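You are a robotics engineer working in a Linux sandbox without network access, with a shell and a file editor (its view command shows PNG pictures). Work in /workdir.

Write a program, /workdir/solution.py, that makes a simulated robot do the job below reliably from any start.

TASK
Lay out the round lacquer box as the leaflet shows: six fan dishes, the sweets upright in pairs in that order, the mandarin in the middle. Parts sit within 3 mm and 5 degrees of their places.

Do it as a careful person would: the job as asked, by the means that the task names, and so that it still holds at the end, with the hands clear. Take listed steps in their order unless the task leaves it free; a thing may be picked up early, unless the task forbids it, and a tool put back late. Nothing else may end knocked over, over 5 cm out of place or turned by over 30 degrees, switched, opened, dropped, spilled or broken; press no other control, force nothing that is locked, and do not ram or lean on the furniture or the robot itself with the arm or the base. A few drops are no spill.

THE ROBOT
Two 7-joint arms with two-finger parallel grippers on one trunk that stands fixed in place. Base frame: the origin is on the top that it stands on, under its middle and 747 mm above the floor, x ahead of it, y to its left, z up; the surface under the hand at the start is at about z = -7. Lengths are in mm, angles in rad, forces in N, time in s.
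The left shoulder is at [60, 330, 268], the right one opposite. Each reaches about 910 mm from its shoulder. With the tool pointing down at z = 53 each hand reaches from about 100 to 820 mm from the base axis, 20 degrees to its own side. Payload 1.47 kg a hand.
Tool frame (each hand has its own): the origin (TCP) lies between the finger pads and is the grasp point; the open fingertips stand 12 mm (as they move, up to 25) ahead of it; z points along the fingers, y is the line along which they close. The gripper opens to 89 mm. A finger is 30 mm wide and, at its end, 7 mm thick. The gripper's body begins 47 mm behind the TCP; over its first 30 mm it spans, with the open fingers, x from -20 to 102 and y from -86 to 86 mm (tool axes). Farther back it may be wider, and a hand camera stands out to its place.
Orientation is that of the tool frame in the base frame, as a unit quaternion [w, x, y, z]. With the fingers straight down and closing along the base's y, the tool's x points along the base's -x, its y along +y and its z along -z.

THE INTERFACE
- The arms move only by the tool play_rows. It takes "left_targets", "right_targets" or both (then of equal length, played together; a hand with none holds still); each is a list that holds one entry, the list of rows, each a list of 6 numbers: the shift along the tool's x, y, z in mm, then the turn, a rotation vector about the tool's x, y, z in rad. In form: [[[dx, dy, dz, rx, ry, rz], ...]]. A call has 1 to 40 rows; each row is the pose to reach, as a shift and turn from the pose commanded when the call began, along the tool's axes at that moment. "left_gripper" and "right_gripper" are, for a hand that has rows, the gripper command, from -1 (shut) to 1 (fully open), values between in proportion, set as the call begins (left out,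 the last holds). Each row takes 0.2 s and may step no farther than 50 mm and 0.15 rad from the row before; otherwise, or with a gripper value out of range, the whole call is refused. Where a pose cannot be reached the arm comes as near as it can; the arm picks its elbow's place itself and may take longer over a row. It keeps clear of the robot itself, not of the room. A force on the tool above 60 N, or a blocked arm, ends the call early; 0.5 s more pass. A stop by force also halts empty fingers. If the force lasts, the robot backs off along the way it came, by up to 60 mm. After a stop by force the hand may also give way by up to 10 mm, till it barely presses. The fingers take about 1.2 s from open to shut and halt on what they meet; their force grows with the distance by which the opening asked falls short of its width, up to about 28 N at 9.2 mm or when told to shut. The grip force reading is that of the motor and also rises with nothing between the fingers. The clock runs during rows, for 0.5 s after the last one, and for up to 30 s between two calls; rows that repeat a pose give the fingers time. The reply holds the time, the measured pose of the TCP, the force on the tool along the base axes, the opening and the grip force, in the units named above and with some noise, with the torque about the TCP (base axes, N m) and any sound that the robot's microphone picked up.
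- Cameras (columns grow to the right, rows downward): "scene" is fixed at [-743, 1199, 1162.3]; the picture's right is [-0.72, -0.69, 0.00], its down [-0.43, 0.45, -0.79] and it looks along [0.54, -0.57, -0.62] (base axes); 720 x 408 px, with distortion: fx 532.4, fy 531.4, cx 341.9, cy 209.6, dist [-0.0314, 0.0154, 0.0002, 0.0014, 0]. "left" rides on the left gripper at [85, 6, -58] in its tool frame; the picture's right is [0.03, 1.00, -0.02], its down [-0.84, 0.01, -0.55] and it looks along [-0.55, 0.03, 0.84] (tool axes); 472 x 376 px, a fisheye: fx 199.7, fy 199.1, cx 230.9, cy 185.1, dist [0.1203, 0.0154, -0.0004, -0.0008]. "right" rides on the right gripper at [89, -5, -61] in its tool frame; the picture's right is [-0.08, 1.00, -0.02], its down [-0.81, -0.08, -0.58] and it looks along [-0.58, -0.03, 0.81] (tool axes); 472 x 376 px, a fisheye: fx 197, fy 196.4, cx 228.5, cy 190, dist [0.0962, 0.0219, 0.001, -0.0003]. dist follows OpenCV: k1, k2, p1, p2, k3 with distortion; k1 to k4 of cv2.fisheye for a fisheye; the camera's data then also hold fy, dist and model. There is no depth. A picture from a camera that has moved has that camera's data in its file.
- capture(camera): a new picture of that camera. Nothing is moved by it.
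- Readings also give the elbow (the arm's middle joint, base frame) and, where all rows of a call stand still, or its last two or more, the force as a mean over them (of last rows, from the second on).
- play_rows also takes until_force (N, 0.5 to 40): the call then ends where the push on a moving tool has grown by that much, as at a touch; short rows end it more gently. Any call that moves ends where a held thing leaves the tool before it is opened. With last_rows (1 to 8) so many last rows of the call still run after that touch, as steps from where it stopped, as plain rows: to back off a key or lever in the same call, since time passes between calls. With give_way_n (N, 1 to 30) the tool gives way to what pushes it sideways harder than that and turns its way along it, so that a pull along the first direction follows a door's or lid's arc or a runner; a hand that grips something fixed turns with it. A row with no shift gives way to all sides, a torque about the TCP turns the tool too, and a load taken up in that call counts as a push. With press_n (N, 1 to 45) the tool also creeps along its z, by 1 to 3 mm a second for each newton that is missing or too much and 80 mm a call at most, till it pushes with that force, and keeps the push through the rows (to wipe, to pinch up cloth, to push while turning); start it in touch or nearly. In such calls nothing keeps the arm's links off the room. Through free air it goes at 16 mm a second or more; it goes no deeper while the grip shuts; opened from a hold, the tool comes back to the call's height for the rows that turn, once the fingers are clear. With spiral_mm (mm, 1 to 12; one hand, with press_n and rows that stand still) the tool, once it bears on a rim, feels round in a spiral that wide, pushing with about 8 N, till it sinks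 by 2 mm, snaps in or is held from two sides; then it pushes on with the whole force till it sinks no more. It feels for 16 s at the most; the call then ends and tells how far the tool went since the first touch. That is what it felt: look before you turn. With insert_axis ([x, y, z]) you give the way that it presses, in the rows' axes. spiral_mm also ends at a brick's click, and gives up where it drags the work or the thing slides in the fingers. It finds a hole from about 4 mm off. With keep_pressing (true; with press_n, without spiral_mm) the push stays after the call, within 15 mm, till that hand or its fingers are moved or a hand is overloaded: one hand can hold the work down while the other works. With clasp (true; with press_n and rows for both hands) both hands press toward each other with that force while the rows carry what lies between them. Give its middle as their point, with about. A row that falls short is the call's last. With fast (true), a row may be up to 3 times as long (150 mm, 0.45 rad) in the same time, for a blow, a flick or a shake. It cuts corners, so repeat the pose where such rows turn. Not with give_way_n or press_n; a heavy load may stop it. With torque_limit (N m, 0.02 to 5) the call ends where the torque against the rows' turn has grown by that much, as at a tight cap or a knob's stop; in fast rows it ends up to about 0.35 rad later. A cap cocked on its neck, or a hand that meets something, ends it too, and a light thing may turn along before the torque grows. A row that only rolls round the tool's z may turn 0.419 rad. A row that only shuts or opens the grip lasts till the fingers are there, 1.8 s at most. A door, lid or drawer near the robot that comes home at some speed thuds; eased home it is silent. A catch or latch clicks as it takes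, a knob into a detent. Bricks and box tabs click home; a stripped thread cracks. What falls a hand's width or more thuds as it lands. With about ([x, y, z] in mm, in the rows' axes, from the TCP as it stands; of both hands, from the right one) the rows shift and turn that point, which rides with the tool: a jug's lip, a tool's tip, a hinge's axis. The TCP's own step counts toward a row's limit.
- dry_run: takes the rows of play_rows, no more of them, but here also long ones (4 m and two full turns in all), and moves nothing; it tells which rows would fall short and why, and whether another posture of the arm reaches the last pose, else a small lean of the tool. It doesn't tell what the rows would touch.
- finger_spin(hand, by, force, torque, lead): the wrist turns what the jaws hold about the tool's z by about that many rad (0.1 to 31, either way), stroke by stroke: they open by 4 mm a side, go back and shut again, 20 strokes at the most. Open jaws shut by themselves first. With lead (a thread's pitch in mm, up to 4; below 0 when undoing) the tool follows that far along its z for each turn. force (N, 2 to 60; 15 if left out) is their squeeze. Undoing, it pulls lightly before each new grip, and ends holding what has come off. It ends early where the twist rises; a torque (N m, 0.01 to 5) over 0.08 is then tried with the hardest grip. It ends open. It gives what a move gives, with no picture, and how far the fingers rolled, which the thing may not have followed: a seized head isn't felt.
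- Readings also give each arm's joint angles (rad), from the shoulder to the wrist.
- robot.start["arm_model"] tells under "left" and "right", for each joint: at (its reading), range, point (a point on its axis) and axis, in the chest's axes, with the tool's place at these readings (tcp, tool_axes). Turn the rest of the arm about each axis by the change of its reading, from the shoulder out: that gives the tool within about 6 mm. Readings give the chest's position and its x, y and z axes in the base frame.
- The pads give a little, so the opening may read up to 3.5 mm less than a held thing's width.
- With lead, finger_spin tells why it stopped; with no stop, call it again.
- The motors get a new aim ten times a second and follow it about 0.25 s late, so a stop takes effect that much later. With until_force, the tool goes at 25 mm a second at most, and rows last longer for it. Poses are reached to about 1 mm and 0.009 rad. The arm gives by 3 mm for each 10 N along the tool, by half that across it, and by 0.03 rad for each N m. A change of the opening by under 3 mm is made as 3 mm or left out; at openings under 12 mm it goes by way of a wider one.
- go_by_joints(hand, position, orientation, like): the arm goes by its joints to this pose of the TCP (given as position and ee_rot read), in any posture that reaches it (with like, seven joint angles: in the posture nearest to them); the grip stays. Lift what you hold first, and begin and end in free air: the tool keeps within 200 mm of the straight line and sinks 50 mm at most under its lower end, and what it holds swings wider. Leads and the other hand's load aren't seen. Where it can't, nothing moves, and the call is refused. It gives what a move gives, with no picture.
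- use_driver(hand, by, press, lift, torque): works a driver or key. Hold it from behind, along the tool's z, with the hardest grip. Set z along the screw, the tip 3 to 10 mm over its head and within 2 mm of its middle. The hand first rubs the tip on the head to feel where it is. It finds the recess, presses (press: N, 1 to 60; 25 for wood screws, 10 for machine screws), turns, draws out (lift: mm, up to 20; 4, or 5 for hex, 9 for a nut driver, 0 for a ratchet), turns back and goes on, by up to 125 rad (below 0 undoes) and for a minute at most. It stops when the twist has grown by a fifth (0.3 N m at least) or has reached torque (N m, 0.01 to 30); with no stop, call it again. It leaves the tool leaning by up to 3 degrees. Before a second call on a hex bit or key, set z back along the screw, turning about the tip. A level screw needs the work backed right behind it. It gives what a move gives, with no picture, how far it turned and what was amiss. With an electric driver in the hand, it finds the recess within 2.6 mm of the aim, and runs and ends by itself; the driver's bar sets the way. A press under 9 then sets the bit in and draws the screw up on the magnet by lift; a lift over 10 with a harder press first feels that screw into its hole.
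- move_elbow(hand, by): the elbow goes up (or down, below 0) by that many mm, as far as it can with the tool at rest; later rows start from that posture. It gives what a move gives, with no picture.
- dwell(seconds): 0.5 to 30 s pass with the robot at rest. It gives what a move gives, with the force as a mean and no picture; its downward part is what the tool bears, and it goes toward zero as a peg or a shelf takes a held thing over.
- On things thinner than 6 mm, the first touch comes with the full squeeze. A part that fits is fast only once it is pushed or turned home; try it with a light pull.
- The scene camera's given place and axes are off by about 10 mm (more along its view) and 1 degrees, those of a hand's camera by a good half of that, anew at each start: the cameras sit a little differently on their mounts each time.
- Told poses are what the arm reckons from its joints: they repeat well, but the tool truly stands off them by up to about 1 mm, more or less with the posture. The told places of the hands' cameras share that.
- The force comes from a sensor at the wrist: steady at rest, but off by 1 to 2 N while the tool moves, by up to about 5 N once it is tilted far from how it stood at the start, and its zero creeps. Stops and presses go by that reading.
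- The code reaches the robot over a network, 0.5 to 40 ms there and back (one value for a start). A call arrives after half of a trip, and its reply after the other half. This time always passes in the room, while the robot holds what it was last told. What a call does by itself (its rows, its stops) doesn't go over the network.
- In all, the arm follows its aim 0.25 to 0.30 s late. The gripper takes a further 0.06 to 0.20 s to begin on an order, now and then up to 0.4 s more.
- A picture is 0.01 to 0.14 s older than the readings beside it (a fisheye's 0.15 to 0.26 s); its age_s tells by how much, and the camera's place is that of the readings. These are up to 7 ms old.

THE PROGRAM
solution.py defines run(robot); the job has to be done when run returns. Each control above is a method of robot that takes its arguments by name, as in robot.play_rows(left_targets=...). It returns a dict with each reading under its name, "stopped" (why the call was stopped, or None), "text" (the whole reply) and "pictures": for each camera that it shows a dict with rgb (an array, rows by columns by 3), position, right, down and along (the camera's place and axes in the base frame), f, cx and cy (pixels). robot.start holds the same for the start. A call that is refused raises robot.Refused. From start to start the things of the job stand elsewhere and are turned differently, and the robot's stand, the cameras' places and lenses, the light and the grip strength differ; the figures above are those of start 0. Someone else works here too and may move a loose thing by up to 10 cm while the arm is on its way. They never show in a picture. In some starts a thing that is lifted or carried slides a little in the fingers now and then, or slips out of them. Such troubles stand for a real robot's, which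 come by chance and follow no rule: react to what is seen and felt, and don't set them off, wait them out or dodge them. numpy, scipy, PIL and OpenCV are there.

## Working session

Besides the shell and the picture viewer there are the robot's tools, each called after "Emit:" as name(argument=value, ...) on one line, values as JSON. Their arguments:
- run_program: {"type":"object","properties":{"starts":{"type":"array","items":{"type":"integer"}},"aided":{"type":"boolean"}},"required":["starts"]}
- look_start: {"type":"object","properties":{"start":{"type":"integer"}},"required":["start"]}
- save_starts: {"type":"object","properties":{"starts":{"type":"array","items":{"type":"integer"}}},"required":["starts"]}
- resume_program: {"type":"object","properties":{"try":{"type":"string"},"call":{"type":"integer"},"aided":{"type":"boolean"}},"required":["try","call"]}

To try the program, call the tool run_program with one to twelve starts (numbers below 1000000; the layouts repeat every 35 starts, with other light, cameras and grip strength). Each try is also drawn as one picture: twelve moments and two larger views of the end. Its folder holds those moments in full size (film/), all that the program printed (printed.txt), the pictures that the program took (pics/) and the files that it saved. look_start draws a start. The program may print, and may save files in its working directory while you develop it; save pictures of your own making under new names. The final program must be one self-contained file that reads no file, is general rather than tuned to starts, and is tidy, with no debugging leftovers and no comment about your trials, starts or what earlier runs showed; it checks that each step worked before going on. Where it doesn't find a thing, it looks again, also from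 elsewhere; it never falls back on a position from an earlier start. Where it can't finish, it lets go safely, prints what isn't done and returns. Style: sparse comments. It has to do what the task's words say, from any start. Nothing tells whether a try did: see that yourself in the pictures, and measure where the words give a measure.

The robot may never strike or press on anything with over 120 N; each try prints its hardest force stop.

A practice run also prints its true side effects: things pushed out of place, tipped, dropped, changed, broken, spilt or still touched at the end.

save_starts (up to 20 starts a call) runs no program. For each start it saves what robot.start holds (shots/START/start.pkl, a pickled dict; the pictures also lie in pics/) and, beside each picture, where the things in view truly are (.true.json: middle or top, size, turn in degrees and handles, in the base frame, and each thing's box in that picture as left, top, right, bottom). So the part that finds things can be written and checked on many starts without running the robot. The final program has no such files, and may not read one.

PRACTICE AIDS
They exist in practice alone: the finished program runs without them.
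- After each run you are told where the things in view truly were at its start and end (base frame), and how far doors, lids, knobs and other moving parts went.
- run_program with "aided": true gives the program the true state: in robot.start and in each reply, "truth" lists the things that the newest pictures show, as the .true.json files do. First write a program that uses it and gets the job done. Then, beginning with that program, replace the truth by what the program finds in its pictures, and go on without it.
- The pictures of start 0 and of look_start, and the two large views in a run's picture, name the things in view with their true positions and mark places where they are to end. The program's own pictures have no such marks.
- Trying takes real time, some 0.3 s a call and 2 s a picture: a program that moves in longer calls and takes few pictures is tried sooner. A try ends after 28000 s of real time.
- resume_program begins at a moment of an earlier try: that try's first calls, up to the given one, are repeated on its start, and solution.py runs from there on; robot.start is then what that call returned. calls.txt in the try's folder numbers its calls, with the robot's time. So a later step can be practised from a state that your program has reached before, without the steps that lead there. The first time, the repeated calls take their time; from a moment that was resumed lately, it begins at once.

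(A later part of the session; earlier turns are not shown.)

```bash
cd /workdir && ls && wc -l src/* && cat src/c_fit.py
```

```text
data
dev
mk
nt
pics
runs
sb
shots
solution.py
src
start0
tmp
   299 src/a_shapes.py
    88 src/b_view.py
   271 src/c_fit.py
   268 src/d_find.py
   202 src/e_hand.py
   183 src/f_scene.py
   405 src/g_plan.py
   540 src/h_job.py
  2256 total
STEP = 0.25
GOLD, BROWN, CREAM, DARK = np.array([[0.0, 1.0, -0.6], [-0.3, 1.0, -1.0], [0.8, 0.7, -0.9], [-0.2, -0.2, 0.0]])
DIVIDER_RADII = np.linspace(58, 106, 10)


def profiles(view, image, points, normals, length):
    """The image along each normal."""
    steps = np.arange(-round(length / STEP), round(length / STEP) + 1) * STEP
    line = points[:, None] + steps[:, None] * normals[:, None]
    return ndimage.gaussian_filter1d(view.sample(image, line), 1.5, axis=1)


def peaks(response):
    index = response[:, 1:-1].argmax(1) + 1
    before, top, after = (response[np.arange(len(response)), index + k] for k in (-1, 0, 1))
    shift = np.clip((before - after) / (2 * np.minimum(before + after - 2 * top, -1e-6)), -1, 1)
    return (index + shift - response.shape[1] // 2) * STEP, np.where(top >= np.maximum(before, after), top, 0)


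def line_tracer(tints, flank=3.0):
    """Finds where a thin line crosses each normal that is stronger in its tint than both its sides."""
    def trace(view, points, normals, reach):
        colours = profiles(view, view.rgb, points, normals, reach + flank)
        level, k = (colours * np.reshape(tints, (-1, 1, 3))).sum(2), round(flank / STEP)
        left, middle, right = level[:, :-2 * k], level[:, k:-k], level[:, 2 * k:]
        shift, strength = peaks(middle - (left + right) / 4 - np.maximum(left, right) / 2)
        return shift, True, strength > 3
    return trace


def trace_edge(view, points, normals, reach, flank=2.5):
    """Finds where round a closed outline a thing's own colour has given way to that of its background."""
    colours = profiles(view, view.plain_chroma, points, normals, reach + flank)
    seen = view.sees(points + np.linspace(-1, 1, 5)[:, None, None] * (reach + flank) * normals).all(0)
    k, weights = round(flank / STEP), seen[:, None, None] + 1e-6
    colours, weights = (ndimage.gaussian_filter1d(a, 2, axis=0, mode="wrap") for a in (colours * weights, weights))
    colours = colours / weights * [1, 1, 0.2]
    colours -= colours[:, -k:].mean(1, keepdims=True)
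    change = colours[:, :k].mean(1, keepdims=True)
    own = (colours * change).sum(2) / ((change ** 2).sum(2) + 1e-9)
    return np.clip((own - 0.35) / 0.3, -0.5, 0.5).sum(1) * STEP, seen, np.linalg.norm(change[:, 0], axis=1) > 0.03


def fit_outline(views, outline, trace, start, spread, reaches, past=()):
    """Fit `outline(values, view)` to what `trace` finds across it, in ever narrower bands.

    Returns the values and the share of the points in view that agree with them.
    """
    values, spread = np.array(start, float), np.array(spread, float)
    for reach in reaches:
        marks, in_view = [], 0
        for view in views:
            points, normals, tangents = outline(values, view)
            shift, seen, found = trace(view, points, normals, reach)
            seen = seen & view.sees(points, past)
            planes = normalised(np.cross(points + shift[:, None] * normals - view.position, tangents))
            marks.append((seen & found, planes[seen & found] @ view.axes))
            in_view += seen.sum()

        def misses(trial):
            parts = []
            for view, (used, planes) in zip(views, marks):
                rays = normalised(outline(trial, view)[0][used] - view.position) @ view.axes
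                parts.append(view.focal[0] * (rays * planes).sum(1))
            return np.concatenate(parts + [0.5 * (trial - start) / spread])

        result = optimize.least_squares(misses, values, loss="cauchy", f_scale=0.25 * reach, x_scale=spread,
                                        ftol=1e-5, max_nfev=25)
        values = result.x
    pixel = np.mean([np.linalg.norm(outline(values, view)[0].mean(0) - view.position) / view.focal[0] for view in views])
    agree = np.abs(result.fun[:-len(values)]) < max(1.0, 0.8 / pixel)
    return values, agree.sum() / max(in_view, len(points) / 4)


def box_lines(box, dishes=()):
    """The beads, dividers and dish rims of the box, unscaled in its own frame: points, normals, tints."""
    lines = [(radius * CIRCLE + BEAD_HEIGHT * UP, CIRCLE, GOLD) for radius in (RING_BEAD, RIM_BEAD)]
    filled = [dish.place[0] for dish in dishes]
    for cell in range(6):
        if cell not in filled and (cell + 1) % 6 not in filled:
            out = np.tile(unit((cell + 0.5) * SIXTH), (len(DIVIDER_RADII), 1))
            lines.append((DIVIDER_RADII[:, None] * out + (BOX_FLOOR + DIVIDER_HEIGHT) / 2 * UP, np.cross(UP, out), BROWN))
    for dish in dishes:
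        at, yaw = turned(dish.at - box.at, -box.yaw) / box.scale, dish.yaw - box.yaw
        lines.append((at + turned(RIM_POINTS[::2], yaw), turned(RIM_NORMALS[::2], yaw), CREAM))
    return [np.concatenate([np.broadcast_to(line[k], line[0].shape) for line in lines]) for k in range(3)]


def posed_lines(points, normals, at, yaw, scale):
    normals = turned(normals, yaw)
    return at + scale * turned(points, yaw), normals, np.cross(UP, normals)


def fit_mount(views, error, box, height_spread, reaches):
    """Fit the error of the camera's mount together with the empty box, seen with the wrist rolled."""
    points, normals, tints = box_lines(box)

    def outline(values, view):
        view.correct(values[:6])
        return posed_lines(points, normals, values[6:9], *values[9:])

    start = np.r_[error, box.at, box.yaw, box.scale]
    spread = np.r_[[6.0] * 3, [0.01] * 3, 10, 10, height_spread, 0.1, 0.05]
    values, share = fit_outline(views, outline, line_tracer(tints), start, spread, reaches)
    for view in views:
        view.correct(values[:6])
    return values[:6], Box(values[6:9], *values[9:]), share


def fit_box(views, box, lines, past=(), reaches=(3, 2)):
    points, normals, tints = lines

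    def outline(values, view):
        return posed_lines(points, normals, values[:3], values[3], box.scale)

    values, share = fit_outline(views, outline, line_tracer(tints), np.r_[box.at, box.yaw], [3, 3, 0.3, 0.02], reaches, past)
    return Box(values[:3], values[3], box.scale), share


def seek_box(views, box, lines, turns, past=()):
    """Fits from a rough place and from several turns, as one wall is easily taken for the next."""
    at = fit_box(views, box, lines, past, (10, 6, 4))[0].at
    return [fit_box(views, Box(at, box.yaw + turn, box.scale), lines, past, (4, 3, 2)) for turn in np.radians(turns)]


def best_fit(fits):
    return max(fits, key=lambda fit: fit[1])


def fit_tray(views, tray):
    """The tray as fitted to the dark top of its rim, if that shows."""
    sides = unit(np.pi / 2 * np.repeat(np.arange(4), 15))
    rim = sides + np.tile(np.linspace(-0.85, 0.85, 15), 4)[:, None] * np.cross(UP, sides)

    def outline(values, view):
        at = np.r_[values[:2], TRAY_HEIGHT * tray.scale]
        return posed_lines(rim * np.r_[values[3:] - TRAY_WALL / 2, 0], sides, at, values[2], 1.0)

    start = np.r_[tray.at[:2], tray.yaw, tray.half_size]
    values, share = fit_outline(views, outline, line_tracer(DARK, 5.0), start, [10, 10, 0.05, 10, 10], (18, 10, 5, 3))
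    return Tray(np.r_[values[:2], 0], values[2], tray.scale, values[3:]) if share > 0.6 else tray


def fit_dish(views, dish, past=(), reaches=(6, 3.5, 2.5), fallen=False):
    """The dish as fitted to the bright top of its walls. A fallen one may lie at any height and slant."""
    def posed(values):
        if fallen:
            return replace(dish, at=values[[0, 1, 3]], yaw=values[2], up=normalised(np.r_[values[4:], 1]))
        return replace(dish, at=np.r_[values[:2], dish.at[2]], yaw=values[2])

    def outline(values, view):
        trial = posed(values)
        points, normals, tangents = posed_lines(RIM_POINTS, RIM_NORMALS, trial.at, trial.yaw, dish.scale)
        return trial.tip(points), normals, tangents

    start, spread = np.array([[*dish.at[:2], dish.yaw, dish.at[2], *dish.up[:2]], [8, 8, 0.15, 8, 0.2, 0.2]])[:, :6 if fallen else 3]
    values, share = fit_outline(views, outline, line_tracer(CREAM), start, spread, reaches, past)
    return posed(values), share


def silhouette(thing, view):
    """The outline of a round thing as a view sees it, relative to the thing's foot."""
    shape = thing.shape
    towards = view.position - thing.at - thing.scale * shape.waist * UP
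    lean = thing.scale * shape.radius / np.linalg.norm(towards)
    across = normalised(np.cross(towards, view.axes[:, 1]))
    ring = CIRCLE[:, :2] @ [across, normalised(np.cross(towards, across))]
    normals = np.sqrt(1 - lean ** 2) * ring + lean * normalised(towards)
    points = shape.fillet * normals + (shape.radius - shape.fillet) * normalised(normals * [1, 1, 0])
    points[:, 2] += shape.waist + (shape.height - shape.waist - shape.fillet) * np.sign(normals[:, 2])
    return thing.scale * points, normals, np.cross(towards, normals)


def fit_round(views, thing, past=(), reaches=(5, 3, 2.5), spread=(8, 8, 0.02)):
    shapes = {view: silhouette(thing, view) for view in views}

    def outline(values, view):
        points, normals, tangents = shapes[view]
        return values[:3] + points + values[3] * normals, normals, tangents

    values, share = fit_outline(views, outline, trace_edge, np.r_[thing.at, 0], np.r_[spread, 0.3], reaches, past)
    return replace(thing, at=values[:3]), share


def all_axes(step):
    return np.array([np.sin(lean) * unit(turn) + np.cos(lean) * UP for lean in np.linspace(0.01, np.pi, round(np.pi / step) + 1)
                     for turn in np.linspace(0, 2 * np.pi, 1 + round(2 * np.pi * np.sin(lean) / step), endpoint=False)])


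def fit_fallen(views, thing, past, axes):
    """A round thing at any height, with that one of the axes which suits its outlines best."""
    scale, middle, shape = thing.scale, thing.middle, thing.shape
    rings, edges, seen, found = [], [], [], []
    for view in views:
        ring = CIRCLE @ leaning(normalised(view.position - middle)).T
        shift, in_view, distinct = trace_edge(view, middle + scale * (shape.radius - 2.5) * ring, ring, 6.5)
        edge = (scale * (shape.radius - 2.5) + shift[:, None]) * ring
        for marks, mark in zip((rings, edges, seen, found), (ring, edge, in_view & view.sees(middle + edge, past), distinct)):
            marks.append(mark[::2])
    rings, used = np.array(rings), np.array(seen) & found
    beyond = edges @ np.swapaxes(rings, 1, 2) - scale * shape.reach(np.moveaxis(rings @ axes.T, 2, 0))[:, :, None]
    slopes, firmness = np.pad(rings, ((0, 0), (0, 0), (0, 1)), constant_values=1), np.diag([0.1, 0.1, 0.1, 20])
    changes = np.zeros((len(axes), 4, 1))
    for width in (3, 1.5, 0.8, 0.8):
        gaps = beyond - np.swapaxes(slopes @ changes[:, None], 2, 3)
        misses, slope = gaps.max(3)[:, used, None], slopes[np.arange(len(views))[:, None], gaps.argmax(3)][:, used]
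        agree = 1 / (1 + (misses / width) ** 2)
        weighted = np.swapaxes(slope * agree ** 2, 1, 2)
        changes += np.linalg.solve(weighted @ slope + firmness, weighted @ misses - firmness @ changes)
    shares = agree.sum((1, 2)) / max(np.sum(seen), 60)
    return replace(thing, at=thing.at + changes[shares.argmax(), :3, 0], up=axes[shares.argmax()]), shares.max()


def roughness(view, cookie, face):
    """How much the brightness varies over one face of a cookie, in percent."""
    grid = lattice(np.arange(-12, 12.1, 0.5), np.arange(-12, 12.1, 0.5), [COOKIE.waist])[:, :, 0]
    level = np.log(view.sample(view.rgb, cookie.middle + cookie.scale * grid @ leaning(face).T).sum(2) + 10)
    disc = span(grid) < 11
    fine, coarse = (blur(level * disc, sigma)[disc] / blur(disc, sigma)[disc] for sigma in (1.4, 6))
    return 100 * np.std(fine - coarse)


def bare_side(views, ball, axes):
    """The axis for which a ball's flat underside is the least speckled, and its share of the usual specks."""
    disc = np.concatenate([radius * CIRCLE[::step] for radius, step in ((2.5, 12), (5.5, 6), (8.5, 4))]) - BALL.waist * UP
    discs = ball.middle + ball.scale * np.array([disc @ leaning(axis).T for axis in axes])
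    total = weight = 0.03
    for view in views:
        specks = (view.sample(view.chroma - view.plain_chroma, discs) @ [0, 1, 2]).mean(1) + 1e-6
        facing = excess(-axes @ normalised(view.position - ball.middle) - 0.3)
        total, weight = total + facing * specks / np.percentile(specks[facing > 0], 75), weight + facing
    return axes[np.argmin(total / weight)], np.min(total / weight)


def lie_of_ball(views, ball, past, rise):
    """A tipped ball stands higher than an upright one, and if it is tipped far it shows its bare underside."""
    axes = all_axes(0.18)
    axis, specks = bare_side(views, ball, axes)
    if (rise if rise < 9 else 1.3) < 6 * specks - 1.3:
        axes = UP[None]
    elif specks < 0.42 and axis[2] < 0.2:
        axes = axes[axes @ axis > 0.95]
    else:
        axes = axes[np.abs(axes[:, 2]) < 0.7]
    return fit_fallen(views, ball, past, axes)[0]


def lie_of_cookie(views, cookie, past, floor):
    """A cookie lies flat on the floor if that suits its outlines; its top is the rougher face."""
    flat, share = fit_round(views, replace(cookie, at=np.r_[cookie.at[:2], floor], up=UP), past)
    cookie = flat if share > 0.65 else cookie

    def rough(face):
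        facing = [normalised(view.position - cookie.middle) @ face for view in views]
        return roughness(views[np.argmax(facing)], cookie, face) if max(facing) > 0.35 else ROUGHNESS[cookie.kind]

    return replace(cookie, up=max(cookie.up, -cookie.up, key=rough))


def lie_of_round(views, guesses, past):
    thing, share = best_fit(fit_fallen(views, guess, past, all_axes(0.6)) for guess in guesses)
    for _ in range(2):
        thing, share = fit_fallen(views, thing, past, UP[None] if thing.shape is MANDARIN else all_axes(0.22))
    return thing, share


def lie_of_dish(views, guesses):
    dish, share = best_fit(fit_dish(views, guess, reaches=(9, 6, 4, 2.5), fallen=True) for guess in guesses)
    return replace(dish, up=UP) if span(dish.up) < 0.05 else dish, share
```

```bash
cd /workdir && cat src/a_shapes.py src/b_view.py && cat tmp/g3.py && cat tmp/ed.py
```

```text
"""Lay out the lacquer box: six fan dishes, the sweets in pairs, the mandarin in the middle.

Lengths are in mm. Heights count from the table top, which each hand finds by touch.
A pose is (x, y, z, roll, tilt): roll is the tool's yaw against the line from the arm's base,
tilt leans the tool about the line on which the fingers close, camera side up.
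"""
import re
from contextlib import suppress
from dataclasses import dataclass, field, replace
from functools import cached_property
from itertools import product

import cv2
import numpy as np
from scipy import ndimage, optimize
from scipy.spatial.transform import Rotation

# Sizes for a box of radius 120; they are all scaled by the box as measured.
BOX_RADIUS, BOX_FLOOR, BOX_HEIGHT, DIVIDER_HEIGHT = 120.0, 8.0, 19.0, 16.0
RING_BEAD, RIM_BEAD, BEAD_HEIGHT = 47.7, 117.8, 19.7
DISH_INNER, DISH_OUTER, DISH_SIDE, DISH_WALL = 52.8, 111.5, 2.6, 3.8
DISH_MIDDLE, DISH_HEIGHT, DISH_FLOOR = 82.15, 22.3, 4.0
TRAY_FLOOR, TRAY_HEIGHT, TRAY_WALL = 4.2, 13.0, 6.0

# A finger is a flat plate with a rib on its back that begins a little above the tip.
PLATE_HALF, PLATE_THICK, RIB_HALF, RIB_THICK, RIB_START = 15.0, 7.2, 7.5, 13.8, 8.2

# From the leaflet: one pair to a dish, anticlockwise from the dish on the right.
SWEETS = ("sesame ball", "green tea ball", "cocoa cookie", "rose coconut ball", "almond cookie", "taro swirl puff")
PAIR_RADIUS, PAIR_ANGLE = 85.3, np.radians(13)
PLACES = {"dish": [(cell,) for cell in range(6)],
          **{kind: [(cell, -1), (cell, 1)] for cell, kind in enumerate(SWEETS)},
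          "mandarin": [()]}

# Against white: log(red / green), log(blue / green), log(green), and how far each may stray.
COLOURS = {
    "sesame ball": ((0.20, -0.72, -0.25), (0.08, 0.22, 0.35)),
    "green tea ball": ((-0.25, -0.58, -0.27), (0.08, 0.22, 0.35)),
    "cocoa cookie": ((0.55, -0.68, -1.25), (0.11, 0.35, 0.40)),
    "rose coconut ball": ((0.41, 0.16, -0.39), (0.10, 0.11, 0.35)),
    "almond cookie": ((0.05, -0.15, -0.03), (0.04, 0.06, 0.30)),
    "taro swirl puff": ((0.27, 0.56, -0.71), (0.09, 0.13, 0.35)),
    "mandarin": ((0.50, -1.10, -0.15), (0.13, 0.35, 0.40)),
}
LEAST_BLUE = -1.1

# The step in colour across an outline is at least this; it tells the mandarin from the leaflet's pictures.
SWEET_CONTRAST, MANDARIN_CONTRAST = 0.085, 0.25

# The brightness of a cookie's cracked top varies by more percent than this, that of its underside by less.
ROUGHNESS = {"cocoa cookie": 3.4, "almond cookie": 1.4}

SIXTH = np.pi / 3
UP = np.array([0.0, 0.0, 1.0])


class Trouble(Exception):
    """A step did not work out."""


def unit(angle):
    angle = np.asarray(angle, float)
    return np.stack([np.cos(angle), np.sin(angle), np.zeros_like(angle)], -1)


def turned(points, angle):
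    x, y, z = np.moveaxis(np.asarray(points, float), -1, 0)
    c, s = np.cos(angle), np.sin(angle)
    return np.stack(np.broadcast_arrays(c * x - s * y, s * x + c * y, z), -1)


def bearing(offset):
    return np.arctan2(offset[..., 1], offset[..., 0])


def span(offset):
    return np.hypot(offset[..., 0], offset[..., 1])


def wrapped(angle, period=2 * np.pi):
    return (angle + period / 2) % period - period / 2


def excess(value):
    return np.maximum(value, 0)


def normalised(vectors):
    return vectors / (np.linalg.norm(vectors, axis=-1, keepdims=True) + 1e-12)


def lattice(*axes):
    return np.stack(np.meshgrid(*axes, indexing="ij"), -1).astype(float)


def leaning(up):
    """The shortest turn that takes the vertical to `up`."""
    return cv2.Rodrigues(np.arctan2(span(up), up[2]) * unit(bearing(up) + np.pi / 2))[0]


CIRCLE = unit(np.linspace(0, 2 * np.pi, 72, endpoint=False))


@dataclass(frozen=True)
class Round:
    """Looks like a cylinder about the height `waist`, its edges rounded by `fillet`.

    It is `width` wide to fingers that reach down to `grip_height`.
    """
    radius: float
    height: float
    waist: float
    fillet: float
    width: float
    grip_height: float
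    squeeze: float

    def reach(self, along):
        """How far it extends from its middle, in a direction with this component along its axis."""
        core, across = self.height - self.waist - self.fillet, np.sqrt(excess(1 - along ** 2))
        touch = np.maximum(along, (core - self.waist) / self.fillet)
        return ((self.radius - self.fillet) * across + core * np.abs(along)
                + self.fillet * (touch * along + np.sqrt(excess(1 - touch ** 2)) * across))


BALL = Round(16.0, 27.3, 11.3, 16.0, 30.0, 10.5, 1.6)
COOKIE = Round(15.3, 16.4, 8.2, 2.5, 32.0, 8.6, 1.6)
MANDARIN = Round(26.5, 47.0, 23.5, 23.5, 53.0, 17.0, 4.0)
BALL_AT_RIM = 25.2


def dish_distance(points):
    """Signed level distance from a dish's outer faces, for unscaled points in its own frame."""
    x, y = points[..., 0] + DISH_MIDDLE, np.abs(points[..., 1])
    radius = np.hypot(x, y)
    side = y * np.cos(SIXTH / 2) - x * np.sin(SIXTH / 2) + DISH_SIDE
    return np.maximum(np.maximum(radius - DISH_OUTER, DISH_INNER - radius), side)


def dish_rim():
    """Points along the middle of the top of a dish's walls, with their outward normals."""
    half = DISH_WALL / 2
    points, normals = [], []
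    for radius, sign, count in ((DISH_OUTER - half, 1, 31), (DISH_INNER + half, -1, 14)):
        end = SIXTH / 2 - (DISH_SIDE + half + 3) / radius
        out = unit(np.linspace(-end, end, count))
        points.append(radius * out)
        normals.append(sign * out)
    for sign in (1, -1):
        out = unit(sign * (SIXTH / 2 + np.pi / 2))
        along = np.linspace(DISH_INNER + 5, DISH_OUTER - 5, 19)[:, None]
        points.append(along * unit(sign * SIXTH / 2) - (DISH_SIDE + half) * out)
        normals.append(np.tile(out, (19, 1)))
    return np.concatenate(points) + [-DISH_MIDDLE, 0, DISH_HEIGHT], np.concatenate(normals)


RIM_POINTS, RIM_NORMALS = dish_rim()


@dataclass(eq=False)
class Thing:
    """A part of the set. `at` is the middle of its foot; a dish's `yaw` points at its long wall.

    One that has fallen may also be tipped about its `middle`, so that its axis is `up`.
    """
    kind: str
    at: np.ndarray
    scale: float
    yaw: float = 0.0
    place: tuple = None
    belief: float = 1.0
    sightings: int = 0
    corrections: int = 0
    up: np.ndarray = field(default_factory=UP.copy)

    @property
    def extent(self):
        return 65.0 if self.kind == "dish" else self.shape.radius * self.scale

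    @property
    def shape(self):
        return MANDARIN if self.kind == "mandarin" else COOKIE if "cookie" in self.kind else BALL

    @property
    def middle(self):
        return self.at + self.scale * (DISH_HEIGHT if self.kind == "dish" else self.shape.waist) * UP

    @property
    def tipped(self):
        return self.up[2] < 1

    @property
    def lowest(self):
        return self.at[2] if self.kind == "dish" else self.middle[2] - self.scale * self.shape.reach(-self.up[2])

    def tip(self, points):
        """Where points of the upright part are as it lies."""
        return self.middle + (points - self.middle) @ leaning(self.up).T

    def distance(self, points):
        if self.tipped:
            points = self.middle + (points - self.middle) @ leaning(self.up)
        local = turned(points - self.at, -self.yaw) / self.scale
        z = local[..., 2]
        if self.kind == "dish":
            level = dish_distance(local)
            cavity = np.minimum(-level - DISH_WALL, z - DISH_FLOOR)
            gap = np.maximum(np.maximum(level, z - DISH_HEIGHT), cavity)
        else:
            shape = self.shape
            gap = np.hypot(excess(span(local) - shape.radius + shape.fillet),
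                           excess(z - shape.height + shape.fillet)) - shape.fillet
        return self.scale * np.maximum(gap, -z)


@dataclass(eq=False)
class Box:
    """`at` is the middle of its foot; `yaw` points at the place of the first dish."""
    at: np.ndarray
    yaw: float
    scale: float
    extent = 130.0

    def place(self, key):
        """The part that belongs at a place: (cell,) is a dish, (cell, side) a sweet, () the mandarin."""
        if not key:
            return Thing("mandarin", self.at + self.scale * BOX_FLOOR * UP, self.scale, 0.0, key)
        yaw = self.yaw + key[0] * SIXTH
        if len(key) == 1:
            at = DISH_MIDDLE * unit(yaw) + BOX_FLOOR * UP
            return Thing("dish", self.at + self.scale * at, self.scale, yaw, key)
        yaw += key[1] * PAIR_ANGLE
        at = PAIR_RADIUS * unit(yaw) + (BOX_FLOOR + DISH_FLOOR) * UP
        return Thing(SWEETS[key[0]], self.at + self.scale * at, self.scale, yaw, key)

    def distance(self, points):
        local = (points - self.at) / self.scale
        walls = np.minimum(np.abs(span(local) - RING_BEAD), np.abs(span(local) - RIM_BEAD + 1)) - 3.3
        return self.scale * np.maximum(walls, local[..., 2] - BOX_HEIGHT)


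@dataclass(eq=False)
class Tray:
    at: np.ndarray
    yaw: float
    scale: float
    half_size: np.ndarray
    extent = 200.0

    def level_gap(self, points):
        return (np.abs(turned(points - self.at, -self.yaw)[..., :2]) - self.half_size).max(-1)

    def distance(self, points):
        return np.maximum(np.abs(self.level_gap(points) + TRAY_WALL / 2) - TRAY_WALL / 2, points[..., 2] - TRAY_HEIGHT * self.scale)


def nearest_gap(bodies, points, cap=30.0):
    gap = np.full(points.shape[:-1], cap)
    for body in bodies:
        near = span(points - body.at) < cap + body.extent
        gap[near] = np.minimum(gap[near], body.distance(points[near]))
    return gap


def stand_gap(points, side=0):
    """Distance from the arms' columns and foot plates, the mast, and the shoulder of the arm not on `side`."""
    x, y, z = np.moveaxis(points, -1, 0)
    column = np.hypot(x - 60, np.abs(y) - 330) - 62 - (y * side < 0) * np.clip(z - 130, 0, 48)
    plate = np.maximum(np.maximum(np.abs(x - 55) - 87, np.abs(np.abs(y) - 330) - 65), z - 10)
    return np.minimum(np.minimum(column, plate), np.hypot(x, y) - 52)


def tip_ahead(opening):
    """How far the fingertips stand ahead of the TCP; the fingers swing on 55 mm links."""
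    return np.sqrt(55.0 ** 2 - (opening / 2 - 8.95) ** 2) - 30.0


def gripper_parts(opening):
    """The gripper as convex clouds of points in the tool frame: both fingers, their links, the body."""
    tip, half = tip_ahead(opening), opening / 2
    ends, faces = [-PLATE_HALF, PLATE_HALF], [half, half + PLATE_THICK]
    finger = [lattice(np.linspace(*ends, 17), faces, [tip]),
              lattice(ends, np.linspace(*faces, 4), tip - np.array([0, 2, 4, 6, 8, 11, 15, 20, 28, 40])),
              lattice(np.linspace(-RIB_HALF, RIB_HALF, 5), half + np.linspace(9, RIB_THICK, 3), [tip - RIB_START]),
              lattice([-RIB_HALF, 0, RIB_HALF], [half + RIB_THICK], tip - np.array([14, 20, 30, 40]))]
    link = [lattice([-17, 17], [half - 2, half + 22], [tip - 40]), lattice([-17, 17], [15, 62], [-65, -80])]
    body = [lattice([-20, 22], np.linspace(-55, 55, 7), [-47, -77])]
    finger, link, body = (np.concatenate([grid.reshape(-1, 3) for grid in part]) for part in (finger, link, body))
    return [finger, finger * [1, -1, 1], link, link * [1, -1, 1], body]


def hand_bulk(opening):
    """Points on all of the hand but its fingers, with the camera and the wrist."""
    knuckles = lattice([-20, 20], np.array([-1, 1]) * (62 + 0.27 * opening), [-47, -77])
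    camera = lattice([45, 68, 102], [-25, 0, 25], [-47, -75])
    wrist = 52 * CIRCLE[::6] + np.array([-95, -150, -210, -270])[:, None, None] * UP
    return np.concatenate([part.reshape(-1, 3) for part in gripper_parts(opening)[2:] + [knuckles, camera, wrist]])


def camera_place(picture):
    u, _, v = np.linalg.svd(np.array([picture["right"], picture["down"], picture["along"]], float).T)
    return np.array(picture["position"], float), u @ v


def chroma_of(rgb):
    """log(red / green), log(blue / green) and log(green) at each pixel."""
    level = np.log(cv2.GaussianBlur(rgb, (0, 0), 0.8) + 10)
    return np.dstack([level[..., 0] - level[..., 1], level[..., 2] - level[..., 1], level[..., 1]])


class View:
    """A picture from a hand's fisheye camera, with the camera's place corrected for its mount."""

    def __init__(self, picture, hand):
        self.hand, self.opening = hand, hand.opening
        self.rgb = picture["rgb"].astype(np.float32)
        self.focal = np.array([picture["f"], picture["fy"]])
        self.centre = np.array([picture["cx"], picture["cy"]])
        self.lens = np.r_[np.asarray(picture["dist"], float)[::-1], 1]
        self.told = camera_place(picture)
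        self.correct(hand.mount_error)

    def correct(self, error):
        position, axes = self.told[0] - self.hand.table * UP, self.told[1]
        self.tool_axes = axes @ self.hand.mount[1].T
        self.tool = position - self.tool_axes @ self.hand.mount[0]
        self.position = position + axes @ error[:3]
        self.axes = axes @ Rotation.from_rotvec(error[3:]).as_matrix()
        self.__dict__.pop("unhidden", None)

    def pixels(self, points):
        local = (points - self.position) @ self.axes
        across = span(local) + 1e-9
        angle = np.minimum(np.arctan2(across, local[..., 2]), 1.7)
        stretch = angle * np.polyval(self.lens, angle ** 2) / across
        return local[..., :2] * stretch[..., None] * self.focal + self.centre

    def sample(self, image, points):
        pixels = self.pixels(points).astype(np.float32)
        flat = np.resize(pixels, (pixels.size // 2048 + 1, 1024, 2))
        values = cv2.remap(image, flat, None, cv2.INTER_LINEAR).reshape(-1, *image.shape[2:])
        return values[:pixels.size // 2].reshape(pixels.shape[:-1] + image.shape[2:])

    def sees(self, points, past=()):
        """Whether points are in the picture, hidden neither by the gripper nor by the bodies `past`."""
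        between_fingers = (np.abs((points - self.tool) @ self.tool_axes) < [60, self.opening / 2 - 0.5, 60]).all(-1)
        seen = (self.sample(self.unhidden, points) > 0.99) | between_fingers & (self.opening > 15)
        if past:
            sight = points[:, None] + np.arange(3.0, 90, 3)[:, None] * normalised(self.position - points)[:, None]
            seen &= nearest_gap(past, sight, cap=2.0).min(1) > 0.8
        return seen

    def steepness(self, points):
        """Cosine of the angle between the vertical and the line of sight."""
        return normalised(self.position - points)[..., 2]

    def worth(self, at):
        """How good the view is of a small thing at this place."""
        return self.sees(at + 20 * CIRCLE[::6]).mean() * (self.steepness(at) / np.linalg.norm(self.position - at) * 300) ** 2

    @cached_property
    def unhidden(self):
        hidden = np.ones(self.rgb.shape[:2], np.uint8)
        cv2.circle(hidden, np.round(self.centre).astype(int), 228, 0, -1)
        for part in gripper_parts(self.opening):
            pixels = self.pixels(self.tool + part @ self.tool_axes.T)
            cv2.fillConvexPoly(hidden, cv2.convexHull(np.round(pixels).astype(np.int32)), 1)
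        return 1 - cv2.dilate(hidden, np.ones((5, 5), np.uint8), borderValue=1).astype(np.float32)

    @cached_property
    def chroma(self):
        return chroma_of(self.rgb)

    @cached_property
    def plain_chroma(self):
        """The chroma without light specks, such as seeds and sprinkles."""
        return chroma_of(cv2.morphologyEx(self.rgb, cv2.MORPH_OPEN, cv2.getStructuringElement(cv2.MORPH_ELLIPSE, (5, 5))))

    def colour(self, points):
        """The chroma at points, against that of the table's wood, which takes out the camera's cast."""
        return self.sample(self.chroma, points) - np.r_[self.hand.wood, 0].astype(np.float32)


def best_views(views, at, count=2):
    return sorted(views, key=lambda view: -view.worth(at))[:count]


exec(open('/workdir/dev/off.py').read())
ims=[]; _f=fit_outline; SH=[]
def fit_outline(*a,**k):
    r=_f(*a,**k); SH.append(r[1]); return r
for name in sys.argv[1:]:
    D=dataset(name); e=[e for e in D.detect if len(e.kind)>1][0]; d=[e for e in D.detect if e.kind[0]=='dish'][0]
    A=fit_tray(d.v,e.past[0]); T=fit_tray(e.v,A)
    C=lambda T:(T.at+turned(np.array([[1,1,0],[1,-1,0],[-1,1,0],[-1,-1,0]])*np.r_[T.half_size,0],T.yaw))
    sw=np.array([t['centre'] for t in truths(D.views[:25],['ball','cookie','puff'])])
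    print(name[4:],np.round(SH[-2:],2),'%.1f'%span(C(A)-C(T)).max(),T.half_size.round(1),'s%.2f'%T.scale,'nearest %.1f'%(T.level_gap(sw).max()+16*T.scale))
    G=T.at+turned(lattice(np.arange(-180,180,1.25),np.arange(-140,140,1.25),[TRAY_HEIGHT*T.scale])[:,:,0],T.yaw)
    v=max(e.v,key=lambda v:v.sees(G).mean()); im=v.sample(v.rgb,G); im[(np.abs(T.level_gap(G))<0.63)&((np.indices(G.shape[:2]).sum(0)//6)%2==0)]=(255,0,0); im=np.ascontiguousarray(np.clip(im,0,255).astype(np.uint8)); cv2.putText(im,name[9:],(3,14),0,0.5,(255,255,0),1); ims.append(im)
tile(ims,cols=8)
def sub(f,a,b,n=1):
    f='/workdir/src/'+[x for x in __import__('os').listdir('/workdir/src') if x.startswith(f+'_')][0] if len(f)==1 else f
    s=open(f).read(); assert a in s,(f,a); open(f,'w').write(s.replace(a,b) if n==0 else s.replace(a,b,n))
def cut(f,a,b,new):
    f='/workdir/src/'+[x for x in __import__('os').listdir('/workdir/src') if x.startswith(f+'_')][0] if len(f)==1 else f
    s=open(f).read(); i=s.index(a); j=s.index(b,i+1) if b else len(s); open(f,'w').write(s[:i]+new+s[j:])
```

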